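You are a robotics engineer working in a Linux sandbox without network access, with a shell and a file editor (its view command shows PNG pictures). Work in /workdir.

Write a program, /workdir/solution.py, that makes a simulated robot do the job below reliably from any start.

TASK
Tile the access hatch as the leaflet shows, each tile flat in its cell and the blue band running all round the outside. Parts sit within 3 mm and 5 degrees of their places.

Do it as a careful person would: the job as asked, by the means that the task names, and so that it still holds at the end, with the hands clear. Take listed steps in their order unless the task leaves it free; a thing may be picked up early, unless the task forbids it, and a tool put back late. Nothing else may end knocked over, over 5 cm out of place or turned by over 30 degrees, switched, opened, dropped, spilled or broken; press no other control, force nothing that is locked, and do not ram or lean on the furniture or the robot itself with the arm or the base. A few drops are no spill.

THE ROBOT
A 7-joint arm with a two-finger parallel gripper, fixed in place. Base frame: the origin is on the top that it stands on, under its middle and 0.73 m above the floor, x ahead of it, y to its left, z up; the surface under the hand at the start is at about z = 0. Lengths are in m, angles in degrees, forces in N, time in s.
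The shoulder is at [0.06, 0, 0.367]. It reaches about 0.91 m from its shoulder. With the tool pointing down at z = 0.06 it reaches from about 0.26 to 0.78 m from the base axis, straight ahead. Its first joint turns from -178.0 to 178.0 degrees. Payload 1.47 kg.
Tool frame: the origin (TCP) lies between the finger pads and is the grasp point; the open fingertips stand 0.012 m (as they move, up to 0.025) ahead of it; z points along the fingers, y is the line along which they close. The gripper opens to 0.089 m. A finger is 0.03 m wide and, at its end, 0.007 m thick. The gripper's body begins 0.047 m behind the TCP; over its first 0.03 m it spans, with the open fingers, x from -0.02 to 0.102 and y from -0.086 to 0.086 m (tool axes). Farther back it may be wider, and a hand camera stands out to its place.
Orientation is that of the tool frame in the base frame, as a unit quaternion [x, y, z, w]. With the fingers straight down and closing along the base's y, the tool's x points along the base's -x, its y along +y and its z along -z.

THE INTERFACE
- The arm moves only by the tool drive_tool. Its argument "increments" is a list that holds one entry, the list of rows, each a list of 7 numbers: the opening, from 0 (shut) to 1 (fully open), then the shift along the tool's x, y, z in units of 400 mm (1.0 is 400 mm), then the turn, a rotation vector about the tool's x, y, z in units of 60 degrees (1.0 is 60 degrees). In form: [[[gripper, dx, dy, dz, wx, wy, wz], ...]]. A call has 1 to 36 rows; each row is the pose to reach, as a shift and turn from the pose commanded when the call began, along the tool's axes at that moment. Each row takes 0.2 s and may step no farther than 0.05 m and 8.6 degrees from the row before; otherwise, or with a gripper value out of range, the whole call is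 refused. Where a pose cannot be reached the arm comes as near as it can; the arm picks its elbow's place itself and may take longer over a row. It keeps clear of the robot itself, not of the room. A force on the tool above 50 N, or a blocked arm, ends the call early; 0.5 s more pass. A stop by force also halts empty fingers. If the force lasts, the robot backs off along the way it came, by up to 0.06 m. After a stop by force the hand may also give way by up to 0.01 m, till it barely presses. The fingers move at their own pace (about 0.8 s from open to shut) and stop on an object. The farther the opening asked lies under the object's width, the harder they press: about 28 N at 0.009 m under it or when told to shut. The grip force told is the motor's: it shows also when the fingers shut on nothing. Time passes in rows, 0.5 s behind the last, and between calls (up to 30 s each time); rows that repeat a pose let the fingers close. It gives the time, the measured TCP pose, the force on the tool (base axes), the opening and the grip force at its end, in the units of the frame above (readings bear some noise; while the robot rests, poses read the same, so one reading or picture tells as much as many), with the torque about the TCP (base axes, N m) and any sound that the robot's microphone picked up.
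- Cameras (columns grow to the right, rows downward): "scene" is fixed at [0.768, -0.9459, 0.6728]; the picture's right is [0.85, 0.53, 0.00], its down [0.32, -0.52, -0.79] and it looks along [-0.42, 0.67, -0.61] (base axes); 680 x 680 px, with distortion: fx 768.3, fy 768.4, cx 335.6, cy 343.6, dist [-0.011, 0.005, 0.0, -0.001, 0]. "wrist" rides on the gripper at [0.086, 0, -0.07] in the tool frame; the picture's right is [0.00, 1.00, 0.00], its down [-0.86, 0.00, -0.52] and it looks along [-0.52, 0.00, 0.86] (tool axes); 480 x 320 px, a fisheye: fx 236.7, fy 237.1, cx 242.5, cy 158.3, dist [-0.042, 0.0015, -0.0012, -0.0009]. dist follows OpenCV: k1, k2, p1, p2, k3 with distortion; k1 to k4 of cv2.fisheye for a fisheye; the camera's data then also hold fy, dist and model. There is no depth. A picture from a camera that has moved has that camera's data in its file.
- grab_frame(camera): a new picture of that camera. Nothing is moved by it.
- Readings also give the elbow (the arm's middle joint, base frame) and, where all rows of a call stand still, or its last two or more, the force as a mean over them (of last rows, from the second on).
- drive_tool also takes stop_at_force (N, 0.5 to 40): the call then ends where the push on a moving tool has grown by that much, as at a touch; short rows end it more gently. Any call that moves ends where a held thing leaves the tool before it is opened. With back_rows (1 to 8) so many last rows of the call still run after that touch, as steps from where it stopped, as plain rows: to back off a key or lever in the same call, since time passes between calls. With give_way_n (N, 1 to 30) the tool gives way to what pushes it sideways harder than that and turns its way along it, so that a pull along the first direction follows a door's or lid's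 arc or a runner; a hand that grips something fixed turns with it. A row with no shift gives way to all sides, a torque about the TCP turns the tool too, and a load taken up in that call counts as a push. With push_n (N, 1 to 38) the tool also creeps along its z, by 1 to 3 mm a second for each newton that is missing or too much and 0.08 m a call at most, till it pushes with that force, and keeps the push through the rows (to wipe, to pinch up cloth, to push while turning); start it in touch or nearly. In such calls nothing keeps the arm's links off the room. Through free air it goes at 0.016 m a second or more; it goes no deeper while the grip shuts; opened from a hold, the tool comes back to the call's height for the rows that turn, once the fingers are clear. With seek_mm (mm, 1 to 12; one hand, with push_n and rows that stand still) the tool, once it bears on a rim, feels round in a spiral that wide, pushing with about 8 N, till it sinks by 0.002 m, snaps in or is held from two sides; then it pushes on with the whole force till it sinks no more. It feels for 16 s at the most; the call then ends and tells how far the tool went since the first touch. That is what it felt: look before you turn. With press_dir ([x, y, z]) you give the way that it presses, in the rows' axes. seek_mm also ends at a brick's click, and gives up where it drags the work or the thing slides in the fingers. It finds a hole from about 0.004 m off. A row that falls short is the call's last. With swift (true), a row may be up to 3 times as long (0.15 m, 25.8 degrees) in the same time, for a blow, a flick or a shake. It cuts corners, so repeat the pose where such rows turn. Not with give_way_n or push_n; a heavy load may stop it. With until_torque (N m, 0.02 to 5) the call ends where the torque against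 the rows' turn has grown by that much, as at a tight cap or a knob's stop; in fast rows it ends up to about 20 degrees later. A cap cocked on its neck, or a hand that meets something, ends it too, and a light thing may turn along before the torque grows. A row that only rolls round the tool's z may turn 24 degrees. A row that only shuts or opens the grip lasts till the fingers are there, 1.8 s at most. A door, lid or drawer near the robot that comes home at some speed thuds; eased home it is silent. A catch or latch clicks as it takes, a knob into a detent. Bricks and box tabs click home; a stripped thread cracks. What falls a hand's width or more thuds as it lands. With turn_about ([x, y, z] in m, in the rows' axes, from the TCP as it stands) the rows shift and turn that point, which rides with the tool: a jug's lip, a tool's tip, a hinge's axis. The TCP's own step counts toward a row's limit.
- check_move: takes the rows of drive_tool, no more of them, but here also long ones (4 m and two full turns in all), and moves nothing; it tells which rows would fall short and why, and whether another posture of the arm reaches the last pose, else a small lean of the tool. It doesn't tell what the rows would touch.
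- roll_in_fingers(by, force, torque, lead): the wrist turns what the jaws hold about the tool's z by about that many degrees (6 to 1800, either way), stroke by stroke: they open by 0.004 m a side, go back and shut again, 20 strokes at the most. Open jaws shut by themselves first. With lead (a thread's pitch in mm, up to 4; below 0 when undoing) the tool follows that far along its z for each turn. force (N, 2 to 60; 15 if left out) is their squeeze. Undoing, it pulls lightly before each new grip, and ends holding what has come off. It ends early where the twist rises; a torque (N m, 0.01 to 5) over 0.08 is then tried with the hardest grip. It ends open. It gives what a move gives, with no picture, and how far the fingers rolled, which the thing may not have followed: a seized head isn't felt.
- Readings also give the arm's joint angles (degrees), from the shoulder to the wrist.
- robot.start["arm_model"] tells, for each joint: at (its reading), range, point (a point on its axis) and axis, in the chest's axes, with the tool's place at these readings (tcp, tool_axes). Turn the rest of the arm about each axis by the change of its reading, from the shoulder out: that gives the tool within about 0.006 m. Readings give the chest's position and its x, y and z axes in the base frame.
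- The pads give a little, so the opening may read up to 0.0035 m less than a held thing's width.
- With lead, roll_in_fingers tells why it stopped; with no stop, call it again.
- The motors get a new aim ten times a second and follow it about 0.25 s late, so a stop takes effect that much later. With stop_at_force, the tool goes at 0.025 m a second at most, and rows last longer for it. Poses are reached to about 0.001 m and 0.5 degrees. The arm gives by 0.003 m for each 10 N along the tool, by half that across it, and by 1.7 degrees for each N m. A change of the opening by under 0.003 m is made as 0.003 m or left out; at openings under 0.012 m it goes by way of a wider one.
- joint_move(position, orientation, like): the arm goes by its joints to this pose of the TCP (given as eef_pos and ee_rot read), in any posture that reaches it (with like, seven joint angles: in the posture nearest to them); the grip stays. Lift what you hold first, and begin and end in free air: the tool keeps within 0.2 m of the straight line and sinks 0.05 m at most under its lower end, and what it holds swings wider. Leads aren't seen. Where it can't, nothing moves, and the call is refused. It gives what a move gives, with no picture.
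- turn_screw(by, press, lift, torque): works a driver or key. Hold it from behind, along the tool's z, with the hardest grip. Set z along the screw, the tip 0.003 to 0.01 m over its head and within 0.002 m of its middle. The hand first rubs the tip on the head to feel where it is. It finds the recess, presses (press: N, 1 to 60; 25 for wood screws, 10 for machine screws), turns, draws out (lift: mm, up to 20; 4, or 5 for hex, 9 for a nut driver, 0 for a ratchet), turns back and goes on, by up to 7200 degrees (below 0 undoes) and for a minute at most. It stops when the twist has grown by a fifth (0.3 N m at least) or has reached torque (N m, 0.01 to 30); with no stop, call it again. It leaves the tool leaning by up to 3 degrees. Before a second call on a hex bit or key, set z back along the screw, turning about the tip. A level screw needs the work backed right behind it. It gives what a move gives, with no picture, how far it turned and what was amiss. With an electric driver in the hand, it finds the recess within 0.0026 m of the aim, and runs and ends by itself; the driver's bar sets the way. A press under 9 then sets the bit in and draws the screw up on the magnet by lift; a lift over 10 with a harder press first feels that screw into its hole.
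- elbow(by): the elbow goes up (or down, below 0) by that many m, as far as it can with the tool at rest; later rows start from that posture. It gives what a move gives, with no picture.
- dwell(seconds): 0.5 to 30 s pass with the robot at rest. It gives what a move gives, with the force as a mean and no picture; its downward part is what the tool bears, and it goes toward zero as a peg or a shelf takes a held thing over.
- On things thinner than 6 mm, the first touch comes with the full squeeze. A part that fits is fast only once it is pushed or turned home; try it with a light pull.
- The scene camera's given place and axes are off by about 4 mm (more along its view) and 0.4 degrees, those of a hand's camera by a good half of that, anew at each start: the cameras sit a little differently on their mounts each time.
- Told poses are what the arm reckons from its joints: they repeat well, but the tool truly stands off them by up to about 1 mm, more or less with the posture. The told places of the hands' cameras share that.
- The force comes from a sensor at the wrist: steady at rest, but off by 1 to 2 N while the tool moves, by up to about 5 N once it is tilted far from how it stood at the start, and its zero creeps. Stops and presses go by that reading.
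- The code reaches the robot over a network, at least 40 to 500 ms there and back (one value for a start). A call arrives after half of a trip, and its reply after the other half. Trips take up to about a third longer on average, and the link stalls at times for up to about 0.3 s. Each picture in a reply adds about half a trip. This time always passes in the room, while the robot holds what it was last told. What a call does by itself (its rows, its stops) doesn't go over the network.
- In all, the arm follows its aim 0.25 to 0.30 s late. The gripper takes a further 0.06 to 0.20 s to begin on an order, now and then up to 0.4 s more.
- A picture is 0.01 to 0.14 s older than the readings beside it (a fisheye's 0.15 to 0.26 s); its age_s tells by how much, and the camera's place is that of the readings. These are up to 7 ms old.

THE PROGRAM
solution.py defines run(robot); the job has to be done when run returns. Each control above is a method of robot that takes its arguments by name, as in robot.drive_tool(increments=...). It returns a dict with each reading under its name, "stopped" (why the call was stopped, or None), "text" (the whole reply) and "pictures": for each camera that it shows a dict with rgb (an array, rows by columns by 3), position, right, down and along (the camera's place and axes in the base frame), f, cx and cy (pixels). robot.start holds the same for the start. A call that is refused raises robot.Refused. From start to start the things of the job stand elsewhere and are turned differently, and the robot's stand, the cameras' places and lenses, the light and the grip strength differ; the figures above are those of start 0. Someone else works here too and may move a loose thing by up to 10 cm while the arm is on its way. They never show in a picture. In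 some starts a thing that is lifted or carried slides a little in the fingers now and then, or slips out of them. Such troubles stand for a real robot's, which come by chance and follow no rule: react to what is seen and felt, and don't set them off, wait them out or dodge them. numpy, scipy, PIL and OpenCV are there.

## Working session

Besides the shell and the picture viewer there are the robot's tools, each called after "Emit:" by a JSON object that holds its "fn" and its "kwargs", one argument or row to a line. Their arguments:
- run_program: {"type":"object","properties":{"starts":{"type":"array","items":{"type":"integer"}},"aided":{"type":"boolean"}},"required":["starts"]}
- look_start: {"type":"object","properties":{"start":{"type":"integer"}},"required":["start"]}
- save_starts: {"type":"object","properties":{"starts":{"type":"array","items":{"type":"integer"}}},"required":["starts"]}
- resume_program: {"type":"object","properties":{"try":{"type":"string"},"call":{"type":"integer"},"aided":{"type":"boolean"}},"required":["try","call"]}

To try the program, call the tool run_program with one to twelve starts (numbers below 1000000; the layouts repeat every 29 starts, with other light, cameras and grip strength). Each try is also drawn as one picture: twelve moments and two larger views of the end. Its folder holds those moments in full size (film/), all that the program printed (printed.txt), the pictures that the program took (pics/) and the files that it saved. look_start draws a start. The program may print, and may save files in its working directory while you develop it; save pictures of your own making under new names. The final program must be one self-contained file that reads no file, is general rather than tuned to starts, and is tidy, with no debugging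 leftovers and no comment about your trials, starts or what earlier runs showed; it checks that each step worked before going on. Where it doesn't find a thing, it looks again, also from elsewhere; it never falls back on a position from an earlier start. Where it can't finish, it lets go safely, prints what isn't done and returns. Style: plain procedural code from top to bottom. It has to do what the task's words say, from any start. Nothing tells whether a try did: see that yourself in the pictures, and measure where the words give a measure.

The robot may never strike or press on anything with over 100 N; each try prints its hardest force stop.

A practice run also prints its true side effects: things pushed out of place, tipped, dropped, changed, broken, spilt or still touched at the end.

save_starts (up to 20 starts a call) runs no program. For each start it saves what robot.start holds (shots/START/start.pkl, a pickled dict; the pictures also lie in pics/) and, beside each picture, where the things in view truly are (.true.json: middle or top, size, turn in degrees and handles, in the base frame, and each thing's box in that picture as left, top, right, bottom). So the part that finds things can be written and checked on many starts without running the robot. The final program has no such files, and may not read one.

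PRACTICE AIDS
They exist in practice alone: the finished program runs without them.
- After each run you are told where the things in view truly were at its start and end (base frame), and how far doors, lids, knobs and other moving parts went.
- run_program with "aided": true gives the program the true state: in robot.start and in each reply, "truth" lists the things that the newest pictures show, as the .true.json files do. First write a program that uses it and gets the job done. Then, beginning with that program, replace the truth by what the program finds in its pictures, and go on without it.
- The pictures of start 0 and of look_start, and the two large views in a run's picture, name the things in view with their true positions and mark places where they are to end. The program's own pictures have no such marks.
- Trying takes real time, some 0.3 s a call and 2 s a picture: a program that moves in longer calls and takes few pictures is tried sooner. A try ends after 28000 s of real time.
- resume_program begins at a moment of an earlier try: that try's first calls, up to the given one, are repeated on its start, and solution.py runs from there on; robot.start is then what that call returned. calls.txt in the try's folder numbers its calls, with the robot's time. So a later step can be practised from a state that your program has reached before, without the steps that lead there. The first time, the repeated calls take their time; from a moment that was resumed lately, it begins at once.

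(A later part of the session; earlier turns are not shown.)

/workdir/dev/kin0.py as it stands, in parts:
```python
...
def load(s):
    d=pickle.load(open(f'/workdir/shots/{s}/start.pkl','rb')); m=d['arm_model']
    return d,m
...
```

```bash
cd /workdir; cat dev/p2_vision.py
```

```text
# ---------------------------------------------------------------- what the things look like

WHITE, BLUE, YELLOW = (240, 235, 215), (45, 75, 155), (245, 190, 45)
GREEN, RED = (50, 135, 65), (230, 85, 35)


def box(right, top, left=-30.0):
    return np.array([[left, -30.0], [right, -30.0], [right, top], [left, top]])


def star(points, outer, inner, x=0.0, y=0.0):
    angles = np.arange(2 * points) * np.pi / points
    radii = np.tile([outer, inner], points)
    return np.c_[x + radii * np.cos(angles), y + radii * np.sin(angles)]


def disc(x, y, radius):
    return star(16, radius, radius, x, y)


# Each glaze as coloured outlines in mm, painted one over the other.
GLAZES = {
    "border": [(BLUE, box(30, 30)), (YELLOW, box(30, 7.22)), (WHITE, box(30, 2.16)),
               (GREEN, np.array([[-14.86, -25.1], [14.86, -25.1], [0, -5.17]]))]
    + [(WHITE, disc(x, 16.07, 3.7)) for x in (-16.67, 0, 16.67)],
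    "corner": [(BLUE, box(30, 30)), (YELLOW, box(30, 7.22, -7.22)), (WHITE, box(30, 2.16, -2.16)),
               (RED, disc(25.1, -25.1, 17.1))]
    + [(WHITE, disc(x, 16.07, 3.7)) for x in (-16.07, 0, 16.63)]
    + [(WHITE, disc(-16.07, y, 3.7)) for y in (-16.63, 0)],
    "star": [(GREEN, box(30, 30)), (WHITE, star(8, 22.58, 15.3)), (RED, disc(0, 0, 7.5))],
    "flower": [(YELLOW, box(30, 30)), (BLUE, star(4, 23.19, 8.55)), (WHITE, disc(0, 0, 5.77))],
}


def outline_points(corners, step):
    """Points along a closed outline, and its outward normals there."""
    points, normals = [], []
    for a, b in zip(corners, np.roll(corners, -1, 0)):
        length = np.linalg.norm(b - a)
        count = max(1, int(length / step))
        points += [a + (b - a) * (k + 0.5) / count for k in range(count)]
        normals += [np.array([b[1] - a[1], a[0] - b[0]]) / length] * count
    return np.array(points), np.array(normals)


def tile_model(glaze):
    """A tile's edges with the change of colour across each, and a small picture of its face."""
    face = np.zeros((600, 600, 3), np.uint8)
    for colour, corners in glaze:
        cv2.fillPoly(face, [np.round(corners * 160 + 4792).astype(np.int32)], colour, shift=4)
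    face = face.astype(np.float32)
    points, normals = map(np.vstack, zip(*(outline_points(c, 1.2) for _, c in glaze[1:])))

    def colour_at(offset):
        column, row = np.clip((points + offset * normals + 30) * 10, 0, 599).astype(int).T
        return face[row, column]

    change = colour_at(0.3) - colour_at(-0.3)
    keep = (np.abs(points).max(1) < 23) & change.any(1)
    keep &= (colour_at(0.3) == colour_at(2)).all(1) & (colour_at(-0.3) == colour_at(-2)).all(1)
    return SimpleNamespace(
        points=np.pad(points[keep] * MM, ((0, 0), (0, 1))),
        normals=np.pad(normals[keep], ((0, 0), (0, 1))),
        change=change[keep] / np.linalg.norm(change[keep], axis=1, keepdims=True),
        width=0.0, face=cv2.resize(face[60:540, 60:540], (24, 24), interpolation=cv2.INTER_AREA))


def rim_model():
    """The middle line of the hatch's bright rim."""
    corners = np.array([[-1, -1], [1, -1], [1, 1], [-1, 1]]) * [RIM_X, RIM_Y]
    points, normals = outline_points(corners, 2 * MM)
    keep = (np.abs(points) < [RIM_X - 6 * MM, RIM_Y - 6 * MM]).any(1)
    return SimpleNamespace(
        points=np.c_[points[keep], np.full(keep.sum(), -RIM_DEPTH)],
        normals=np.pad(normals[keep], ((0, 0), (0, 1))),
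        change=np.full((keep.sum(), 3), 3 ** -0.5), width=RIM_WIDTH)


MODELS = {kind: tile_model(glaze) for kind, glaze in GLAZES.items()}
RIM = rim_model()
TILE_BODY = lattice(np.linspace(-0.5, 0.5, 5) * TILE, np.linspace(-0.5, 0.5, 5) * TILE, [-THICK, 0])


# ---------------------------------------------------------------- pictures

def make_view(picture, mount=np.zeros(6)):
    view = SimpleNamespace(**picture)
    view.image = np.asarray(view.rgb, np.float32)
    view.clear = np.full(view.image.shape[:2], 255, np.uint8)
    if view.model == "fisheye":
        rows, columns = np.indices(view.clear.shape)
        view.clear[np.hypot(columns - view.cx, rows - view.cy) > 0.96 * view.f] = 0
    set_mount(view, mount)
    return view


def set_mount(view, mount):
    """Place the camera as told, corrected by a shift and a turn in its own axes."""
    left, _, right = np.linalg.svd([view.right, view.down, view.along])
    told = left @ right
    view.origin = view.position + mount[:3] @ told
    view.axes = cv2.Rodrigues(np.array(mount[3:]))[0] @ told


def project(view, points):
    x, y, z = np.moveaxis((points - view.origin) @ view.axes.T, -1, 0)
    k = view.dist
    if view.model == "fisheye":
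        radius = np.hypot(x, y) + 1e-12
        angle = np.minimum(np.arctan2(radius, z), 1.5)
        scale = angle * np.polyval([k[3], k[2], k[1], k[0], 1], angle ** 2) / radius
        x, y = x * scale, y * scale
    else:
        x, y = (np.clip(c / np.maximum(z, 1e-6), -1, 1) for c in (x, y))
        square = x * x + y * y
        scale = np.polyval([k[4], k[1], k[0], 1], square)
        x, y = (x * scale + 2 * k[2] * x * y + k[3] * (square + 2 * x * x),
                y * scale + 2 * k[3] * x * y + k[2] * (square + 2 * y * y))
    return np.stack([view.f * x + view.cx, view.fy * y + view.cy], -1)


def sample(image, pixels, method=cv2.INTER_CUBIC):
    pixels = np.atleast_3d(pixels) if pixels.ndim == 3 else pixels[None]
    return cv2.remap(image, pixels.astype(np.float32), None, method)


def hide(view, clear, body):
    """Strike from the mask what a convex body covers in the picture."""
    hull = cv2.convexHull(np.round(project(view, body)).astype(np.int32))
    cv2.fillConvexPoly(clear, hull, 0)
    cv2.polylines(clear, [hull], True, 0, 3)


def hide_hand(view, tool, opening):
    view.clear[int(view.cy + 0.54 * view.f):] = 0
    tip, half = tip_reach(opening), opening / 2
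    across = [-FINGER_WIDTH / 2, FINGER_WIDTH / 2]
    end = lattice(across, [half, half + FINGER_THICK], [tip])
    middle = lattice(across, [half, half + 0.014], [tip - 0.04])
    knuckle = lattice([-0.018, 0.018], [half, 0.075], [-0.06])
    for side in ([1, 1, 1], [1, -1, 1]):
        hide(view, view.clear, carry(tool, np.vstack([end, middle]) * side))
        hide(view, view.clear, carry(tool, np.vstack([middle, knuckle]) * side))


def top_view(view, frame, half_x, half_y, step=2 * MM):
    """The frame's xy plane as from straight above (rows along y), and where it is in sight."""
    xs, ys = (np.arange(-half + step / 2, half, step) for half in (half_x, half_y))
    pixels = project(view, carry(frame, lattice(xs, ys, [0]))).reshape(len(ys), len(xs), 2)
    return sample(view.image, pixels, cv2.INTER_LINEAR), sample(view.clear, pixels, cv2.INTER_NEAREST) > 0


def turned_view(image, frame, yaw):
    """A square top view turned about its middle, and the pose for each of its pixels."""
    middle = (len(image) - 1) / 2
    matrix = cv2.getRotationMatrix2D((middle, middle), float(yaw), 1.0)

    def pose_at(column, row):
        return frame @ pose(yaw=yaw) @ pose((column - middle) * 2 * MM, (row - middle) * 2 * MM)

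    return cv2.warpAffine(image, matrix, image.shape[1::-1]), pose_at


# ---------------------------------------------------------------- fitting edges

def find_edges(view, model, frame, reach, clear):
    """Search the picture across each of the model's edges, up to `reach` from where it should be."""
    points, normals = carry(frame, model.points), model.normals @ frame[:3, :3].T
    pixels = project(view, points)
    along = project(view, points + 1e-4 * np.cross(frame[:3, 2], normals)) - pixels
    across = along[:, ::-1] * [1, -1] / (np.linalg.norm(along, axis=1, keepdims=True) + 1e-12)
    scale = np.sum((project(view, points + 1e-4 * normals) - pixels) * across, 1) / 1e-4
    across, scale = across * np.sign(scale)[:, None], np.abs(scale)
    span = np.clip(reach * scale, 1.5, 30)[:, None]
    count = int(2 * span.max()) + 5
    steps = np.arange(-count, count + 1) * 0.5

    def slope(shift):
        places = pixels[:, None] + (steps + shift)[..., None] * across[:, None]
        profile = np.einsum("ijk,ik->ij", sample(view.image, places), model.change)
        return cv2.filter2D(profile, -1, np.array([[-0.2, -0.4, -0.4, 0, 0.4, 0.4, 0.2]]))

    if model.width:
        half = np.maximum(model.width * scale / 2, 1.0)[:, None]
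        rise, fall = (np.maximum(s, 0) for s in (slope(-half), -slope(half)))
        response = np.sqrt(rise * fall)
    else:
        response = slope(0)
    liking = np.where(np.abs(steps) <= span, response * (1 - 0.3 * (steps / span) ** 2), -np.inf)
    peak = liking.argmax(1)
    before, best, after = (response[np.arange(len(peak)), peak + k] for k in (-1, 0, 1))
    between = np.clip((before - after) / (2 * np.minimum(before - 2 * best + after, -1e-6)), -1, 1)
    in_sight = sample(clear, pixels, cv2.INTER_NEAREST)[0] > 0
    found = in_sight & (best > 10) & (1.05 * best >= np.maximum(before, after))
    return SimpleNamespace(
        view=view, points=model.points[found], across=across[found], in_sight=in_sight,
        pixels=(pixels + (steps[peak] + 0.5 * between)[:, None] * across)[found],
        weight=np.minimum(best[found] / 40, 1.0))


def misfit(edges, frame):
    return np.sum((project(edges.view, carry(frame, edges.points)) - edges.pixels) * edges.across, 1)


def spread(shift, height, turn, lean):
    """How far a guessed pose may be off, given in mm and degrees."""
    return np.r_[np.array([shift, shift, height]) * MM, np.radians([lean, lean, turn])]


def fit(view, model, guess, doubt, clear=None):
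    """The pose near the guess at which the model's edges match the picture, and how well they do."""
    clear = view.clear if clear is None else clear
    step = np.zeros(6)
    reach = np.clip(2 * doubt[0], 2 * MM, 6 * MM)
    for share in (1.0, 0.7, 0.45, 0.25, 0.2):
        edges = find_edges(view, model, nudged(guess, step), max(share * reach, MM), clear)
        if len(edges.points) < 15:
            return SimpleNamespace(frame=guess, edges=edges, match=0.0, seen=0.0)
        for _ in range(3):
            error = misfit(edges, nudged(guess, step))
            slopes = np.stack([misfit(edges, nudged(guess, step + d)) - error for d in np.eye(6) * 1e-5], 1) / 1e-5
            weight = 2 * edges.weight / (1 + (error / max(0.3, 1.5 * np.median(np.abs(error)))) ** 2)
            normal = slopes.T @ (slopes * weight[:, None]) + np.diag(doubt ** -2.0)
            step = step - np.linalg.solve(normal, slopes.T @ (weight * error) + step / doubt ** 2)
    frame = nudged(guess, step)
    match = np.sum(np.abs(misfit(edges, frame)) < 0.7) / edges.in_sight.sum()
    return SimpleNamespace(frame=frame, edges=edges, match=match, seen=edges.in_sight.mean())


def likeness(view, kind, frame):
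    """The correlation between a tile's glaze and what the picture shows at its place."""
    shown, in_sight = top_view(view, frame, 24 * MM, 24 * MM)
    if in_sight.mean() < 0.4:
        return 0.0
    a, b = (face[in_sight] - face[in_sight].mean(0) for face in (shown, MODELS[kind].face))
    return np.sum(a * b) / (np.linalg.norm(a) * np.linalg.norm(b) + 1e-6)


def fit_tile(view, kind, guess, doubt):
    """The fit of a tile near the guess, or None where the picture doesn't bear it out."""
    found = fit(view, MODELS[kind], guess, doubt)
    found.kind, found.likeness = kind, likeness(view, kind, found.frame)
    found.distance = np.linalg.norm(found.frame[:3, 3] - view.origin)
    return found if found.seen > 0.55 and found.match > 0.6 and found.likeness > 0.6 else None


# ---------------------------------------------------------------- searching

def search_hatch(view, middle, half):
    """Likely poses of the hatch, best first: a thin bright line along all four sides of its rim."""
    image, in_sight = top_view(view, raised(middle, -RIM_DEPTH), half, half)
    grey = np.log(image.mean(2) + 10)
    grey[~in_sight] = grey.max()
    size_x, size_y = round(RIM_X / 2 / MM), round(RIM_Y / 2 / MM)
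    candidates = []
    for yaw in np.arange(0, 180, 1.5):
        turned, pose_at = turned_view(grey, middle, yaw)
        sides = []
        for axis, offset, run in ((0, size_y, (2 * size_x - 9, 1)), (1, size_x, (1, 2 * size_y - 9))):
            flank = np.maximum(np.roll(turned, 3, axis), np.roll(turned, -3, axis))
            line = np.clip((turned - flank) / 0.15, 0, 1)
            line = cv2.blur(cv2.dilate(line, np.ones((3, 3))), run)
            sides += [np.roll(line, offset, axis), np.roll(line, -offset, axis)]
        _, score, _, where = cv2.minMaxLoc(sum(sides) / 4)
        candidates.append((score, pose_at(*where)))
    candidates.sort(key=lambda c: -c[0])
    return [frame for score, frame in candidates[:4] if score > 0.4]


def facing_leaflet(view, hatch):
    """The hatch's pose with y to the leaflet, whose white sheet makes that side the brighter."""
    def brightness(frame):
        strip, in_sight = top_view(view, frame @ pose(y=0.175, z=-BOARD_DEPTH), 0.13, 0.035)
        return np.median(strip[in_sight].min(1)) if in_sight.mean() > 0.2 else np.nan

    other = hatch @ pose(yaw=180)
    contrast = brightness(hatch) / brightness(other)
    return hatch if contrast > 1.1 else other if contrast < 0.9 else None


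def search_tiles(view, middle, half):
    """All tiles that the picture shows within `half` of the middle."""
    image, in_sight = top_view(view, middle, half, half)
    image[~in_sight] = np.median(image[in_sight], 0) if in_sight.any() else 0
    candidates = []
    for yaw in range(0, 90, 10):
        turned, pose_at = turned_view(image, middle, yaw)
        varied = cv2.blur(np.abs(turned - cv2.blur(turned, (9, 9))).sum(2), (24, 24))[12:-11, 12:-11] > 20
        for kind, model in MODELS.items():
            for quarter in range(4 // len(ALIKE_TURNS[kind])):
                face = np.ascontiguousarray(np.rot90(model.face, -quarter))
                score = cv2.matchTemplate(turned, face, cv2.TM_CCOEFF_NORMED) * varied
                peaks = (score > 0.55) & (score == cv2.dilate(score, np.ones((15, 15))))
                candidates += [(score[row, column], kind, pose_at(column + 11.5, row + 11.5) @ pose(yaw=90 * quarter))
                               for row, column in np.argwhere(peaks)]
    tiles, tried = [], []
    for _, kind, guess in sorted(candidates, key=lambda c: -c[0]):
        if any(apart(guess, t.frame) < 0.03 for t in tiles) or sum(apart(guess, g) < 0.02 for g in tried) > 2:
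            continue
        tried.append(guess)
        found = fit_tile(view, kind, guess, spread(5, 5, 5, 4))
        if found and -0.014 < found.frame[2, 3] - middle[2, 3] < 0.025:
            tiles.append(found)
    return tiles
```

```bash
cd /workdir; cat dev/base1.py; cat dev/t_det.py; cat dev/cal1.py; cat dev/e3.py
```

```text
import numpy as np, cv2, pickle, time
from scipy.spatial.transform import Rotation as Rot
S={}
def down(yaw):
    c,s=np.cos(np.radians(yaw)),np.sin(np.radians(yaw))
    return np.array([[c,s,0],[s,-c,0],[0,0,-1.]])
def note(r):
    S['r']=r; S['p']=np.array(r['eef_pos']); S['R']=Rot.from_quat(r['ee_rot']).as_matrix()
def init(robot):
    note(robot.start); S['cp']=S['p'].copy(); S['cR']=S['R'].copy(); S['g']=1.0; S['n']=0; S['m']=robot.start.get('arm_model')
def fk(q):
    m=S['m'];R=np.eye(3); t=np.zeros(3); P=[];A=[]
    for i in range(7):
        a=np.array(m['axis'][i]); a=a/np.linalg.norm(a); p=np.array(m['point'][i])
        P.append(R@p+t); A.append(R@a)
        Ri=Rot.from_rotvec(a*np.radians(q[i]-m['at'][i])).as_matrix()
        t=R@(p-Ri@p)+t; R=R@Ri
    return R@np.array(m['tcp'])+t+[0,0,.367], R@np.array(m['tool_axes']).T, np.array(P)+[0,0,.367], np.array(A)
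def ik(p,R):
    az=np.degrees(np.arctan2(p[1],p[0]-0.06)); yaw=np.degrees(np.arctan2(R[1,0],R[0,0]))
    q=np.array([az,10,0,115,0,55,(az-yaw+180)%360-180.]); free=[0,1,3,4,5,6]
    for it in range(60):
        t,Q,P,A=fk(q); e=np.r_[p-t,0.3*Rot.from_matrix(R@Q.T).as_rotvec()]
        if np.linalg.norm(e)<1e-4: break
        J=np.vstack([np.cross(A,t-P).T,0.3*A.T])[:,free]
        dq=np.degrees(np.linalg.solve(J.T@J+1e-4*np.eye(6),J.T@e)); q[free]+=dq*min(1,15/np.abs(dq).max())
    return q,np.linalg.norm(e)
def jmove(robot,p,R):
    q,e=ik(np.array(p,float),R)
    r=robot.joint_move(position=[float(x) for x in p],orientation=[float(x) for x in Rot.from_matrix(R).as_quat()],like=[float(x) for x in q])
    note(r); S['cp']=np.array(p,float); S['cR']=R
    print('jmove',np.round(p,4),q.round(0),'->',r['eef_pos'],r['ee_rot'],r['joint angles'],r['stopped'],r['t'])
def rows_to(p,R,g,step=0.04,turn=8,hold=0):
    d=S['cR'].T@(np.array(p)-S['cp']); w=np.degrees(Rot.from_matrix(S['cR'].T@R).as_rotvec())
    n=max(1,int(np.ceil(max(np.linalg.norm(d)/step,np.linalg.norm(w)/turn))))
    rows=[[g,*(d*k/n/0.4),*(w*k/n/60)] for k in range(1,n+1)]
    return [[float(x) for x in r] for r in rows+[rows[-1]]*hold]
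def move(robot,p,R=None,w=None,step=0.04,hold=0,**kw):
    R=S['cR'] if R is None else R
    p=np.array(p,float)
    if w is not None: S['g']=min(1,w/0.0889)
    r=robot.drive_tool(increments=[rows_to(p,R,S['g'],step,hold=hold)],**kw)
    note(r)
    print('move',np.round(p,4),'->',r['eef_pos'],r['ee_rot'],r['ft_force'],r['grip_width'],r['grasp_force'],r['stopped'],r['joint angles'],r['t'])
    if r['stopped']:
        d=p-S['cp']; S['cp']=S['cp']+d*((S['p']-S['cp'])@d)/(d@d+1e-12)
    else:
        S['cp']=p; S['cR']=R
        if np.linalg.norm(S['p']-p)>0.004: print(r['text']); raise RuntimeError('short')
    return r
def snap(robot,name,cam='wrist'):
    r=robot.grab_frame(camera=cam)
    pickle.dump(dict(r,eef=S['p'],R=S['R'],w=S['r']['grip_width']),open(name+'.pkl','wb'))
    return r
from vis import *
import pickle,json,time,sys
np.set_printoptions(precision=2,suppress=True,linewidth=150)
for s in range(int(sys.argv[1]),int(sys.argv[2])):
    d=pickle.load(open(f'/workdir/shots/{s}/start.pkl','rb'))
    T=[t for t in json.load(open(f'/workdir/shots/{s}/pics/000_scene.true.json'))['things'] if t['name'].endswith(' tile')]
    yaw=T[0]['yaw']+90; star_=[t for t in T if 'star' in t['name']][0]
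    H=pose(*star_['centre'][:2],0.029,yaw)@pose(-0.085,0.16)
    out=f'{s} '
    for cam in ('scene','wrist'):
        v=make_view(d['pictures'][cam])
        if cam=='wrist':
            tool=np.eye(4); tool[:3,:3]=Rotation.from_quat(d['ee_rot']).as_matrix(); tool[:3,3]=d['eef_pos']; hide_hand(v,tool,d['grip_width'])
            if s==0: cv2.imwrite('../pics/mask.png',(v.image*np.where(v.clear>0,1,0.5)[...,None]+(v.clear==0)[...,None]*[60,0,0])[...,::-1])
        t0=time.time()
        c=search_hatch(v,pose(0.3,0,0.029),0.8) if cam=='scene' else search_hatch(v,pose(*v.origin[:2],0.029)@pose(0.1),0.5)
        t1=time.time()
        out+=f'| {cam} '
        if c:
            f=max((fit(v,RIM,g,spread(4,3,2,0.3)) for g in c),key=lambda f:f.match*f.seen); h=facing_leaflet(v,f.frame); r=relative(H,f.frame if h is None else h)
            out+='%s yaw %.1f m %.2f s %.2f %s t%.1f'%(r[:3,3]*1e3,heading(r),f.match,f.seen,'NOSIDE' if h is None else '',t1-t0)
        else: out+='none'
        if cam=='wrist':
            t0=time.time(); tl=search_tiles(v,H,0.42); bad=[]
            for f in tl:
                t=min(T,key=lambda t:apart(pose(*t['centre']),f.frame)); e=apart(pose(*t['centre']),f.frame); a=wrapped(heading(f.frame)-t['yaw'],360/len(ALIKE_TURNS[f.kind]))
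                if e>0.015 or not t['name'].startswith(f.kind) or abs(a)>5: bad.append((f.kind,t['name'],round(e*1e3),round(a),round(f.likeness,2),round(f.match,2)))
            out+=f' tiles {len(tl)} bad {bad} t{time.time()-t0:.1f}'
    print(out,flush=True)
from v1 import *
import json
np.set_printoptions(precision=2,suppress=True,linewidth=150)
def L(run,n): return pickle.load(open(f'/workdir/runs/{run}/{n}.pkl','rb'))
T=[t for t in json.load(open('/workdir/shots/3/pics/000_scene.true.json'))['things'] if t['name'].endswith(' tile')]
names='a0 h0 h1 h2 h3 h4 h5 b0 b1 t00 t01 t10 t11 t20 t21 t30 t31'.split()
V={n:make_view(L('005_start3',n)['pictures']['wrist']) for n in names}
D=designs(); EM={k:edge_model(d) for k,d in D.items()}
print({k:len(m['p']) for k,m in EM.items()})
mount=np.zeros(6)
poses=np.array([[*t['centre'][:2],0.028,np.radians(t['yaw']),0,0] for t in T])
import inspect
sig=inspect.signature(designs).parameters; keys=list(sig); dp=np.array([sig[k].default for k in keys],float); dp0=dp.copy()
def pts(kind,dp):
    d=designs(*dp)[kind]
    return np.array([[*(d[k+1][1][j]*(1-t)+t*d[k+1][1][(j+1)%len(d[k+1][1])])*MM,0] for k,j,t in EM[kind]['idx']])
for rnd in range(2):
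    obs=[]
    for n in names:
        v=remount(V[n],mount)
        for i,t in enumerate(T):
            if n[0]=='t' and i==9: continue
            kind=t['name'].split()[0]
            if np.linalg.norm(poses[i][:3]-v['C'])>0.3 or not seen(v,project(v,poses[i][:3])): continue
            p,e=fit(v,EM[kind],poses[i],[.004,.004,.003,.03,.005,.005] if rnd==0 else [.001,.001,.001,.01,.003,.003],(4,3,2,1,1) if rnd==0 else (1,1))
            if e is None: continue
            q=(np.abs(e['r'])<0.7).sum()/len(e['ok'])
            if rnd: print(n,i,kind,(p-poses[i])*[1e3,1e3,1e3,57,57,57],'q %.2f rms %.2f'%(q,np.median(np.abs(e['r']))*1.48))
            if q>0.75: obs.append((n,i,kind,e))
    def res(x):
        m=x[:6]*1e-3; out=[]; W={n:remount(V[n],m) for n in names}
        PP={k:pts(k,x[51:]) for k in D}
        for n,i,kind,e in obs:
            p=poses[i].copy(); p[[0,1,3]]+=x[6+3*i:9+3*i]*1e-3
            out.append(misfit(W[n],dict(e,p=PP[kind][e['ok']]),p)*e['w'])
        return np.concatenate(out+[x[6:51]*np.tile([1,1,.05],15),(x[51:]-dp0)*0.5])
    s=least_squares(res,np.r_[mount*1e3,np.zeros(45),dp],loss='soft_l1',f_scale=0.3,max_nfev=12)
    mount=s.x[:6]*1e-3; dp=s.x[51:]; print('mount',s.x[:6],np.median(np.abs(s.fun))*1.48); print(s.x[6:51].reshape(-1,3).T); print({k:round(float(x),2) for k,x in zip(keys,dp)})
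    for k in D: EM[k]['p']=pts(k,dp)
    if rnd==0: poses[:,3]+=s.x[8:51:3]*1e-3
np.save('mount3.npy',mount)
def lean(yaw,a):
    return down(yaw)@Rot.from_rotvec([0,np.radians(a),0]).as_matrix()
def chk(robot,way):
    rows=[]
    for p,R in way: rows.append(rows_to(p,R,0.066/0.0889,step=9,turn=999)[0])
    return robot.check_move(increments=[rows])['text']
def run(robot):
    init(robot)
    T=[t for t in robot.start['truth'] if t['name'].endswith(' tile')]
    T.sort(key=lambda t:np.hypot(t['centre'][0]-0.06,t['centre'][1]))
    b=0 if T[0]['centre'][1]>0.1 else -45
    move(robot,[*S['p'][:2],0.38])
    mid=np.mean([t['centre'] for t in T],0)
    for k in (0,90,-90):
        yaw=b+k
        c=np.array(T[0]['centre'][:2])+0.15*down(b)[:2,0]
        jmove(robot,[*c,0.3],down(yaw)); move(robot,[*c,0.15],w=0.066)
        if k==0:
            snap(robot,'n0');snap(robot,'n0s','scene')
            for p in ([0.11,0.19,0.09],[0.11,0.20,0.11],[0.11,0.20,0.13],[0.20,0.15,0.04],[0.17,0.15,0.04]): print('plate',p,chk(robot,[([p[0],p[1],0.2],down(45)),(p,down(45))]))
        for t in T[:3]:
            for a in (0,-8,-16,-24,-32) if k==0 else (0,-15,15):
                R=lean(yaw,a); p=np.array([*t['centre'][:2],0.024])-0.0225*R[:,2]
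                q,e=ik(p,R)
                print(t['centre'][:2],k,a,q.round(0),round(e,4),chk(robot,[(p+[0,0,0.03],R),(p,R)]))
        if k==0:
            c=np.array(T[-1]['centre'][:2])-0.2*down(b)[:2,0]-0.08*down(b+90)[:2,0]
            move(robot,[*c,0.15])
            for t in T[-3:]:
                for a in (0,10,20,25,30,35):
                    R=lean(yaw,a); p=np.array([*t['centre'][:2],0.024])-0.0225*R[:,2]
                    q,e=ik(p,R)
                    print(t['centre'][:2],k,a,q.round(0),round(e,4),chk(robot,[(p+[0,0,0.03],R),(p,R)]))
        move(robot,[*c,0.3])
```

View /workdir/start0/pics/000_scene.png

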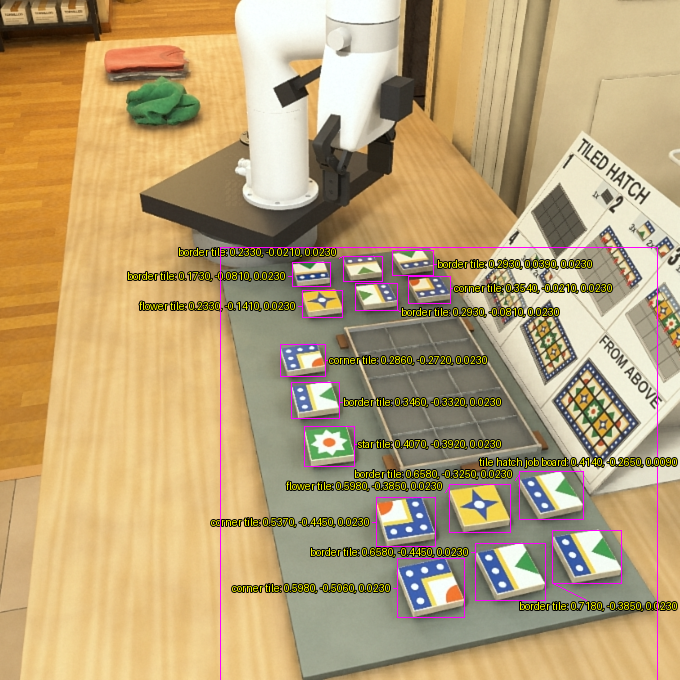

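View /workdir/pics/mask.png

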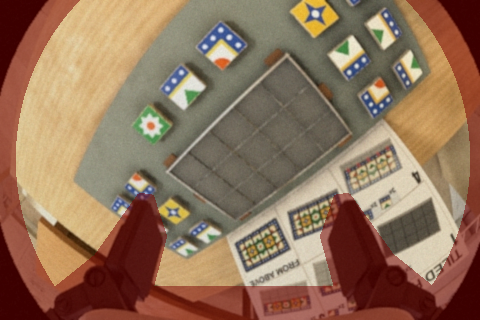

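```bash
cd /workdir; ls pics runs/005_start3 runs/005_start3/pics | head -120; cat runs/006_start0/printed.txt | cut -c1-220 | head -90
```

```text
pics:
m0.png
m12.png
m18.png
m24.png
m30.png
m6.png
mask.png
p1.png
p2.png
r1.png
r2.png
w0.png
w1.png
z1.png

runs/005_start3:
a0.pkl
b0.pkl
b1.pkl
b2.pkl
b3.pkl
b4.pkl
b4s.pkl
b5.pkl
b6.pkl
b7.pkl
calls.txt
film
film.png
h0.pkl
h1.pkl
h2.pkl
h3.pkl
h4.pkl
h5.pkl
pics
printed.txt
solution.py
t00.pkl
t01.pkl
t10.pkl
t11.pkl
t20.pkl
t21.pkl
t30.pkl
t31.pkl

runs/005_start3/pics:
000_scene.json
000_scene.png
000_wrist.json
000_wrist.png
002_wrist.json
002_wrist.png
088_wrist.json
088_wrist.png
090_wrist.json
090_wrist.png
093_wrist.json
093_wrist.png
095_wrist.json
095_wrist.png
098_wrist.json
098_wrist.png
100_wrist.json
100_wrist.png
102_wrist.json
102_wrist.png
104_wrist.json
104_wrist.png
107_wrist.json
107_wrist.png
109_wrist.json
109_wrist.png
111_wrist.json
111_wrist.png
112_scene.json
112_scene.png
114_wrist.json
114_wrist.png
116_wrist.json
116_wrist.png
120_wrist.json
120_wrist.png
122_wrist.json
122_wrist.png
124_wrist.json
124_wrist.png
127_wrist.json
127_wrist.png
129_wrist.json
129_wrist.png
131_wrist.json
131_wrist.png
134_wrist.json
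134_wrist.png
136_wrist.json
136_wrist.png
138_wrist.json
138_wrist.png
move [ 0.3497 -0.2408  0.38  ] -> [0.3498, -0.241, 0.3797] [0.0, 1.0, 0.0, 0.001] [0.0, -0.2, -0.2] 0.0888 0.1 None [-46.1, -19.7, 5.5, 128.0, 2.0, 71.6, 138.5] 1.2
jmove [ 0.2791 -0.1871  0.3   ] [-41. -36.   0. 153.   0.  63.   4.] -> [0.279, -0.1869, 0.3001] [0.924, -0.382, 0.0, 0.001] [-39.6, -35.7, -0.7, 153.1, -0.7, 62.5, 5.0] None 4.6
move [ 0.2791 -0.1871  0.15  ] -> [0.2783, -0.1865, 0.1498] [0.924, -0.382, -0.001, 0.001] [-0.1, 0.0, -0.1] 0.0659 0.1 None [-39.0, -13.2, -1.6, 165.5, -1.1, 27.8, 5.4] 6.0
plate [0.11, 0.19, 0.09] would fall short: row 1, 2 (row 1: joint 2, 4 at its end (1 is at the shoulder); short by 0.255 m and 55.0 degrees; no clear posture reaches the last pose from here)
plate [0.11, 0.2, 0.11] would fall short: row 1, 2 (row 1: joint 2, 4 at its end (1 is at the shoulder); short by 0.262 m and 55.0 degrees; no clear posture reaches the last pose from here)
plate [0.11, 0.2, 0.13] would fall short: row 1, 2 (row 1: joint 2, 4 at its end (1 is at the shoulder); short by 0.262 m and 55.0 degrees; another posture of the arm reaches the last pose)
plate [0.2, 0.15, 0.04] every row is in reach
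plate [0.17, 0.15, 0.04] would fall short: row 2 (row 2: the arm would meet the robot's body; short by 0.085 m and 0.0 degrees; no clear posture reaches the last pose from here; it does with the tool turned by [0.0, 30.0
[0.173, -0.081] 0 0 [-36.  13.   0. 189.  -0. -22.   9.] 0.0 would fall short: row 1, 2 (row 1: joint 4 at its end (1 is at the shoulder); short by 0.032 m and 0.0 degrees; no clear posture reaches the last pose from her
[0.173, -0.081] 0 -8 [-42.   7.   0. 184. -10.  -2.  13.] 0.0 would fall short: row 1, 2 (row 1: the arm would meet the robot's body; short by 0.008 m and 0.0 degrees; no clear posture reaches the last pose from here; it
[0.173, -0.081] 0 -16 [-34.   7.   0. 177.  15.  12.  -4.] 0.0001 would fall short: row 1, 2 (row 1: the arm would meet the robot's body; short by 0.005 m and 1.0 degrees; no clear posture reaches the last pose from here
[0.173, -0.081] 0 -24 [-38.  11.   0. 170.   8.  23.  -0.] 0.0 every row is in reach
[0.173, -0.081] 0 -32 [-39.  16.   0. 163.   6.  33.   0.] 0.0 every row is in reach
[0.233, -0.021] 0 0 [ -7.  11.   0. 183.  -0. -14.  38.] 0.0 every row is in reach
[0.233, -0.021] 0 -8 [  7.  10.   0. 172.  68.   7. -17.] 0.0 every row is in reach
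[0.233, -0.021] 0 -16 [ -7.  10.   0. 171.  39.  16.  -1.] 0.0 every row is in reach
[0.233, -0.021] 0 -24 [-14.  13.   0. 165.  29.  26.   2.] 0.0 every row is in reach
[0.233, -0.021] 0 -32 [-19.  18.   0. 158.  23.  35.   3.] 0.0 every row is in reach
[0.233, -0.141] 0 0 [-39.  12.   0. 175.  -0.  -7.   6.] 0.0 every row is in reach
[0.233, -0.141] 0 -8 [-38.  11.   0. 169.   7.   8.  -0.] 0.0 every row is in reach
[0.233, -0.141] 0 -16 [-40.  14.   0. 162.   4.  20.   1.] 0.0001 every row is in reach
[0.233, -0.141] 0 -24 [-40.  18.   0. 154.   4.  32.   1.] 0.0 every row is in reach
[0.233, -0.141] 0 -32 [-41.  23.   0. 147.   3.  42.   1.] 0.0 every row is in reach
move [ 0.52   -0.3001  0.15  ] -> [0.5205, -0.3001, 0.1498] [0.924, -0.382, -0.001, 0.001] [-0.2, 0.1, -0.1] 0.0659 0.0 None [-33.3, 28.7, 0.3, 109.1, -0.5, 42.3, 12.2] 9.2
[0.598, -0.506] 0 0 [-43.  82.   0.  32.  -0.  66.   2.] 0.0165 would fall short: row 1, 2 (row 1: the arm is stretched; short by 0.017 m and 0.0 degrees; no clear posture reaches the last pose from here; it does with th
[0.598, -0.506] 0 10 [-43.  71.   0.  55.  -0.  44.   2.] 0.0001 every row is in reach
[0.598, -0.506] 0 20 [-43.  64.   0.  74.  -2.  23.   3.] 0.0 every row is in reach
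[0.598, -0.506] 0 25 [-43.  62.   0.  80.  -3.  13.   5.] 0.0 every row is in reach
[0.598, -0.506] 0 30 [-44.  62.   0.  84.  -8.   4.   9.] 0.0 every row is in reach
[0.598, -0.506] 0 35 [-48.  63.   0.  84. -42.  -2.  40.] 0.0 every row is in reach
[0.658, -0.445] 0 0 [-37.  82.   0.  31.  -0.  66.   8.] 0.0226 would fall short: row 1, 2 (row 1: the arm is stretched; short by 0.022 m and 0.0 degrees; no clear posture reaches the last pose from here; it does with th
[0.658, -0.445] 0 10 [-36.  73.   0.  50.  -2.  47.  10.] 0.0 every row is in reach
[0.658, -0.445] 0 20 [-36.  65.   0.  70.  -7.  25.  15.] 0.0 every row is in reach
[0.658, -0.445] 0 25 [-37.  64.   0.  77. -13.  16.  20.] 0.0 every row is in reach
[0.658, -0.445] 0 30 [-38.  63.   0.  80. -27.   8.  33.] 0.0 every row is in reach
[0.658, -0.445] 0 35 [-41.  64.   0.  80. -55.   3.  59.] 0.0 every row is in reach
[0.718, -0.385] 0 0 [-30.  82.   0.  30.  -0.  66.  15.] 0.0377 would fall short: row 1, 2 (row 1: the arm is stretched; short by 0.041 m and 0.0 degrees; no clear posture reaches the last pose from here; it does with th
[0.718, -0.385] 0 10 [-30.  86.   0.  27.  -3.  58.  17.] 0.0001 every row is in reach
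[0.718, -0.385] 0 20 [-29.  70.   0.  61. -11.  30.  24.] 0.0 every row is in reach
[0.718, -0.385] 0 25 [-30.  67.   0.  68. -18.  21.  31.] 0.0 every row is in reach
[0.718, -0.385] 0 30 [-31.  66.   0.  73. -31.  14.  43.] 0.0 every row is in reach
[0.718, -0.385] 0 35 [-32.  66.   0.  74. -53.   9.  63.] 0.0001 every row is in reach
move [ 0.52   -0.3001  0.3   ] -> [0.5193, -0.2995, 0.3] [0.924, -0.382, 0.001, 0.001] [-0.1, -0.1, -0.3] 0.0659 0.0 None [-32.7, 16.2, -0.4, 100.9, -0.1, 62.8, 11.8] 11.5
jmove [ 0.2791 -0.1871  0.3   ] [-41. -36.   0. 153.   0.  63. -86.] -> [0.2785, -0.1871, 0.2997] [0.924, 0.384, 0.001, 0.0] [-41.6, -35.7, 0.8, 153.1, 0.7, 62.4, -86.3] None 14.2
move [ 0.2791 -0.1871  0.15  ] -> [0.2789, -0.1868, 0.1493] [0.924, 0.383, 0.0, -0.002] [-0.1, 0.0, -0.1] 0.0659 0.1 None [-40.1, -13.0, -0.5, 165.4, -0.1, 27.7, -85.5] 15.6
[0.173, -0.081] 90 0 [-36.  13.   0. 189.  -0. -22. -81.] 0.0 would fall short: row 1, 2 (row 1: joint 4 at its end (1 is at the shoulder); short by 0.032 m and 0.0 degrees; no clear posture reaches the last pose from he
[0.173, -0.081] 90 -15 [-37.   8.   0. 175. -93.  15.  11.] 0.0 would fall short: row 1, 2 (row 1: the arm would meet the robot's body; short by 0.02 m and 2.0 degrees; no clear posture reaches the last pose from here; i
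[0.173, -0.081] 90 15 [ -36.    8.    0.  175.  110.   16. -191.] 0.0 would fall short: row 1, 2 (row 1: joint 4 at its end (1 is at the shoulder); short by 0.028 m and 2.0 degrees; no clear posture reaches the last pose
[0.233, -0.021] 90 0 [ -7.  11.   0. 183.  -0. -14. -52.] 0.0 every row is in reach
[0.233, -0.021] 90 -15 [ -8.  10.   0. 171. -55.  15.   2.] 0.0 every row is in reach
[0.233, -0.021] 90 15 [  -6.   10.    0.  170.  130.   15. -181.] 0.0001 every row is in reach
[0.233, -0.141] 90 0 [-39.  12.   0. 175.  -0.  -7. -84.] 0.0 every row is in reach
[0.233, -0.141] 90 -15 [-39.  13.   0. 165. -74.  16. -11.] 0.0 every row is in reach
[0.233, -0.141] 90 15 [ -38.   13.    0.  165.   86.   15. -169.] 0.0 every row is in reach
move [ 0.2791 -0.1871  0.3   ] -> [0.2794, -0.1872, 0.3005] [0.924, 0.383, 0.002, 0.002] [0.0, -0.2, 0.0] 0.0659 0.0 None [-40.5, -35.8, 0.0, 153.1, 0.1, 62.4, -85.6] 17.6
jmove [ 0.2791 -0.1871  0.3   ] [-40. -36.   0. 153.   0.  63.  95.] -> [0.2795, -0.1874, 0.3] [-0.382, 0.924, 0.0, -0.001] [-42.0, -35.5, 1.5, 153.0, 0.8, 62.5, 93.8] None 21.9
move [ 0.2791 -0.1871  0.15  ] -> [0.2788, -0.1869, 0.1498] [-0.383, 0.924, 0.001, -0.002] [-0.2, -0.1, -0.1] 0.0659 0.0 None [-42.3, -13.1, 2.0, 165.4, 0.8, 27.9, 94.0] 23.3
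[0.173, -0.081] -90 0 [-36.  13.   0. 189.  -0. -22.  99.] 0.0 would fall short: row 1, 2 (row 1: joint 4 at its end (1 is at the shoulder); short by 0.032 m and 0.0 degrees; no clear posture reaches the last pose from h
[0.173, -0.081] -90 -15 [-36.   8.   0. 175. 110.  16. -11.] 0.0 would fall short: row 1, 2 (row 1: joint 4 at its end (1 is at the shoulder); short by 0.028 m and 2.0 degrees; no clear posture reaches the last pose from
[0.173, -0.081] -90 15 [-37.   8.   0. 175. -94.  15. 192.] 0.0 would fall short: row 1, 2 (row 1: the arm would meet the robot's body; short by 0.02 m and 2.0 degrees; no clear posture reaches the last pose from here; i
[0.233, -0.021] -90 0 [ -7.  11.   0. 183.  -0. -14. 128.] 0.0 every row is in reach
[0.233, -0.021] -90 -15 [ -6.  10.   0. 170. 130.  15.  -1.] 0.0001 would fall short: row 2 (row 2: the arm would meet the robot's body; short by 0.012 m and 0.0 degrees; no clear posture reaches the last pose from here;
[0.233, -0.021] -90 15 [ -8.  10.   0. 171. -55.  15. 182.] 0.0 every row is in reach
[0.233, -0.141] -90 0 [-39.  12.   0. 175.  -0.  -7.  96.] 0.0 every row is in reach
[0.233, -0.141] -90 -15 [-38.  13.   0. 165.  86.  15.  11.] 0.0 every row is in reach
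[0.233, -0.141] -90 15 [-39.  13.   0. 165. -74.  16. 169.] 0.0 every row is in reach
move [ 0.2791 -0.1871  0.3   ] -> [0.2789, -0.187, 0.3005] [-0.383, 0.924, -0.003, 0.0] [0.2, -0.3, 0.1] 0.0659 0.0 None [-40.8, -35.8, 0.4, 153.1, 0.1, 62.4, 94.4] 25.2
```

```bash
cd /workdir; cat runs/005_start3/printed.txt | cut -c1-200 | tail -45; python -c "
import cv2,pickle,numpy as np
ims=[pickle.load(open(f'runs/005_start3/{n}.pkl','rb'))['pictures']['wrist']['rgb'] for n in 'a0 h0 h3 b0 b2 b4 b5 b6 b7'.split()]
cv2.imwrite('pics/c9.png',np.vstack([np.hstack(ims[i:i+3]) for i in (0,3,6)])[...,::-1])"
```

```text
move [0.38  0.342 0.059] -> [0.3802, 0.3418, 0.0592] [1.0, 0.002, -0.002, 0.0] [0.6, 0.3, 0.1] 0.0 22.3 None [55.4, 30.4, -7.5, 127.7, 10.4, 22.6, 39.0] 106.2
move [0.38  0.342 0.041] -> [0.38, 0.3426, 0.0471] [1.0, 0.002, -0.002, -0.001] [0.2, 0.0, 0.7] 0.0 22.3 stopped in row 28: the force on the tool changed by as much as was asked; the commanded pose no
TOUCH ribv [0.38, 0.34199999999999997] [0.38, 0.3427, 0.0471] [0.32, -0.09, 0.53]
move [0.38  0.342 0.07 ] -> [0.3796, 0.342, 0.0696] [1.0, 0.002, -0.002, 0.0] [0.4, -0.1, -0.1] 0.0 22.4 None [55.7, 28.6, -8.0, 128.1, 9.9, 23.8, 39.5] 115.0
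move [0.38  0.283 0.07 ] -> [0.3791, 0.2837, 0.0702] [1.0, 0.003, -0.001, -0.002] [0.5, -0.3, 0.1] 0.0 22.1 None [51.0, 23.8, -8.0, 137.1, 10.3, 19.6, 33.6] 116.2
move [0.38  0.283 0.059] -> [0.3798, 0.2835, 0.0592] [1.0, 0.002, -0.002, 0.0] [0.4, -0.1, 0.1] 0.0 22.9 None [50.4, 25.8, -7.4, 136.6, 10.8, 18.2, 33.2] 117.2
move [0.38  0.283 0.041] -> [0.3799, 0.2833, 0.0495] [1.0, 0.002, -0.002, -0.001] [0.3, -0.1, 0.5] 0.0 22.7 stopped in row 22: the force on the tool changed by as much as was asked; the commanded pose
TOUCH rim [0.38, 0.28300000000000003] [0.3799, 0.2833, 0.0495] [0.31, 0.04, 0.41]
move [0.38  0.283 0.07 ] -> [0.3792, 0.2826, 0.0701] [1.0, 0.002, -0.001, -0.001] [0.2, -0.4, -0.2] 0.0 22.3 None [50.9, 23.8, -8.1, 137.2, 10.1, 19.6, 33.7] 124.8
move [0.268 0.37  0.07 ] -> [0.2676, 0.3705, 0.0695] [1.0, 0.001, 0.0, 0.0] [0.4, -0.4, -0.1] 0.0 22.8 None [68.6, 23.5, -6.7, 137.6, 8.2, 19.2, 54.6] 126.6
move [0.268 0.37  0.059] -> [0.2675, 0.3697, 0.0593] [1.0, 0.001, 0.0, 0.0] [0.2, -0.1, 0.1] 0.0 22.3 None [68.0, 25.4, -6.1, 137.4, 8.7, 17.6, 54.1] 127.6
move [0.268 0.37  0.041] -> [0.2676, 0.3704, 0.0435] [1.0, 0.001, 0.0, 0.0] [0.0, -0.6, 0.6] 0.0 22.2 stopped in row 35: the force on the tool changed by as much as was asked; the commanded pose now l
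TOUCH floor2 [0.268, 0.37] [0.2677, 0.3704, 0.0435] [0.1, -0.74, 0.46]
move [0.268 0.37  0.07 ] -> [0.2677, 0.369, 0.0695] [1.0, 0.001, 0.0, 0.0] [0.2, -0.4, 0.0] 0.0 22.2 None [68.4, 23.4, -6.6, 137.9, 8.2, 19.1, 54.4] 137.8
move [0.492 0.37  0.07 ] -> [0.4919, 0.37, 0.0701] [1.0, 0.002, -0.002, 0.0] [-0.2, -0.4, 0.2] 0.0 21.8 None [47.0, 41.6, -6.9, 103.4, 8.1, 35.7, 35.0] 139.8
move [0.492 0.37  0.059] -> [0.4922, 0.37, 0.0586] [1.0, 0.001, 0.0, 0.0] [0.2, -0.5, 0.5] 0.0 22.6 None [46.9, 43.1, -6.8, 103.2, 8.2, 34.3, 35.1] 140.8
move [0.492 0.37  0.041] -> [0.4917, 0.37, 0.0437] [1.0, 0.001, 0.0, 0.001] [0.1, -0.5, 0.4] 0.0 21.9 stopped in row 34: the force on the tool changed by as much as was asked; the commanded pose now l
TOUCH floor3 [0.492, 0.37] [0.4918, 0.37, 0.0437] [0.0, -0.5, 0.65]
move [0.492 0.37  0.07 ] -> [0.4919, 0.3695, 0.07] [1.0, 0.002, 0.0, 0.0] [-0.1, -0.5, 0.2] 0.0 22.8 None [47.0, 41.5, -6.9, 103.7, 7.9, 35.3, 35.2] 151.0
move [0.38 0.37 0.06] -> [0.3797, 0.3699, 0.0596] [1.0, 0.002, 0.001, -0.002] [-0.1, -0.4, 0.2] 0.0887 0.1 None [55.6, 32.4, -5.9, 123.5, 7.9, 24.2, 43.3] 152.5
move [0.38 0.37 0.06] -> [0.3799, 0.3703, 0.0597] [0.706, 0.708, -0.001, 0.001] [-0.4, -0.3, 0.4] 0.0887 0.1 None [36.1, 33.2, 12.1, 122.7, -15.8, 25.6, -29.5] 156.2
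move [0.3  0.37 0.06] -> [0.3, 0.3702, 0.0603] [1.0, -0.001, 0.0, 0.001] [0.4, 0.1, 0.1] 0.0887 0.1 None [62.4, 27.0, -4.5, 133.8, 6.1, 19.5, 52.6] 159.8
move [0.46 0.33 0.06] -> [0.4596, 0.3302, 0.0597] [0.706, 0.708, -0.001, 0.002] [0.1, -0.5, 0.2] 0.0887 0.0 None [27.7, 36.7, 11.5, 115.9, -14.8, 28.8, -40.3] 163.5
move [0.38 0.37 0.12] -> [0.3803, 0.3703, 0.1198] [1.0, -0.002, -0.001, -0.001] [0.0, 0.0, 0.4] 0.0887 0.0 None [52.5, 23.6, -3.4, 124.1, 2.7, 32.4, 47.3] 167.2
move [0.38 0.37 0.12] -> [0.3798, 0.3703, 0.1202] [0.705, 0.709, -0.001, 0.001] [0.1, -0.2, 0.2] 0.0887 0.1 None [37.0, 24.0, 12.1, 124.0, -9.1, 32.8, -34.7] 170.9
move [0.38 0.21 0.07] -> [0.3796, 0.2103, 0.0703] [0.706, 0.708, -0.001, 0.0] [0.1, -0.2, 0.2] 0.0656 0.0 None [22.9, 18.9, 8.5, 146.2, -10.7, 15.4, -48.9] 173.8
move [0.38  0.21  0.046] -> [0.3799, 0.2099, 0.0458] [0.706, 0.708, -0.001, 0.0] [0.2, -0.1, 0.3] 0.066 0.1 None [24.7, 23.9, 6.1, 145.1, -12.9, 11.5, -47.2] 175.3
move [0.38  0.21  0.046] -> [0.3795, 0.2099, 0.0461] [0.706, 0.708, -0.001, 0.0] [0.0, -0.1, 0.9] 0.052 27.5 None [24.6, 23.8, 6.2, 145.1, -12.9, 11.5, -47.2] 177.9
move [0.38 0.21 0.07] -> [0.3793, 0.2093, 0.0698] [0.706, 0.708, -0.001, 0.0] [-0.1, -0.5, -0.2] 0.052 27.6 None [22.5, 18.9, 8.8, 146.3, -11.1, 15.3, -48.7] 179.3
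[{'name': 'border tile', 'centre': [0.379, 0.21, 0.047], 'size': [0.052, 0.052, 0.01], 'yaw': 180.0, 'tilt': 0, 'foot_top_z': [0.042, 0.052]}, {'name': 'tile hatch job board', 'centre': [0.38, 0.305, 
move [0.38 0.37 0.07] -> [0.3797, 0.37, 0.0699] [0.708, 0.706, 0.0, -0.001] [0.3, -0.3, -0.7] 0.052 28.1 None [38.1, 31.3, 10.3, 123.3, -12.0, 26.3, -32.2] 181.4
move [0.38  0.37  0.058] -> [0.3805, 0.3702, 0.0582] [0.707, 0.707, 0.001, -0.001] [0.1, -0.3, -0.3] 0.052 27.9 None [38.4, 33.2, 9.8, 122.9, -12.6, 24.8, -31.8] 183.3
move [0.38  0.37  0.044] -> [0.3804, 0.37, 0.0472] [0.707, 0.707, 0.0, -0.001] [0.1, -0.3, 0.5] 0.052 28.2 stopped in row 25: the force on the tool changed by as much as was asked; the commanded pose 
[{'name': 'border tile', 'centre': [0.38, 0.37, 0.024], 'size': [0.052, 0.052, 0.01], 'yaw': 180.0, 'tilt': 0, 'foot_top_z': [0.019, 0.029]}, {'name': 'hatch panel', 'centre': [0.38, 0.37, 0.019], 'si
move [0.38   0.37   0.0472] -> [0.3804, 0.3699, 0.0472] [0.707, 0.707, 0.0, -0.001] [0.0, -0.3, 0.4] 0.0581 0.1 None [38.8, 34.9, 9.3, 122.4, -13.1, 23.6, -31.5] 192.1
move [0.38 0.37 0.08] -> [0.3797, 0.3696, 0.08] [0.707, 0.707, 0.0, -0.001] [0.1, -0.2, 0.2] 0.0581 0.1 None [37.4, 29.8, 11.1, 123.8, -11.8, 27.4, -32.4] 193.3
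[{'name': 'border tile', 'centre': [0.38, 0.37, 0.024], 'size': [0.052, 0.052, 0.01], 'yaw': 180.0, 'tilt': 0, 'foot_top_z': [0.019, 0.029]}, {'name': 'hatch panel', 'centre': [0.38, 0.37, 0.019], 'si
move [0.255 0.21  0.058] -> [0.2554, 0.21, 0.0578] [1.0, 0.0, -0.001, -0.003] [0.1, -0.3, 0.3] 0.0887 0.0 None [51.8, 12.4, -1.8, 164.3, 11.8, 3.2, 38.2] 197.2
move [0.295 0.17  0.058] -> [0.2948, 0.1695, 0.0582] [0.707, 0.707, 0.001, 0.001] [-0.1, -0.1, 0.3] 0.0887 0.1 None [22.8, 12.9, 6.9, 163.2, -24.1, 4.2, -36.4] 201.0
move [0.34  0.21  0.058] -> [0.3404, 0.2098, 0.0577] [1.0, -0.001, -0.001, -0.003] [0.0, -0.3, 0.5] 0.0887 0.1 None [41.3, 18.0, -3.1, 152.4, 7.3, 9.6, 31.3] 204.9
move [0.38  0.17  0.058] -> [0.38, 0.1699, 0.0583] [0.707, 0.708, 0.001, 0.001] [-0.1, -0.2, 0.4] 0.0887 0.1 None [12.0, 19.8, 11.9, 149.4, -20.6, 11.7, -46.7] 208.7
move [0.425 0.21  0.058] -> [0.4247, 0.21, 0.0578] [1.0, -0.002, -0.002, 0.0] [-0.1, -0.5, 0.2] 0.0887 0.0 None [35.5, 25.2, -4.6, 137.9, 7.0, 17.2, 24.9] 212.6
move [0.465 0.17  0.058] -> [0.4655, 0.1701, 0.0582] [0.706, 0.708, 0.001, 0.001] [0.0, -0.2, 0.1] 0.0887 0.1 None [8.1, 27.8, 12.4, 133.9, -17.6, 19.5, -54.4] 216.5
move [0.555 0.35  0.058] -> [0.5543, 0.3503, 0.0577] [1.0, -0.002, -0.002, 0.001] [0.1, -0.4, 0.2] 0.0887 0.1 None [38.9, 48.7, -4.2, 92.2, 5.0, 39.5, 32.5] 220.3
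move [0.595 0.31  0.058] -> [0.5946, 0.3101, 0.0576] [0.706, 0.708, -0.001, 0.002] [0.2, -0.3, 0.5] 0.0887 0.1 None [20.1, 51.4, 12.3, 88.4, -14.8, 41.8, -51.1] 224.2
```

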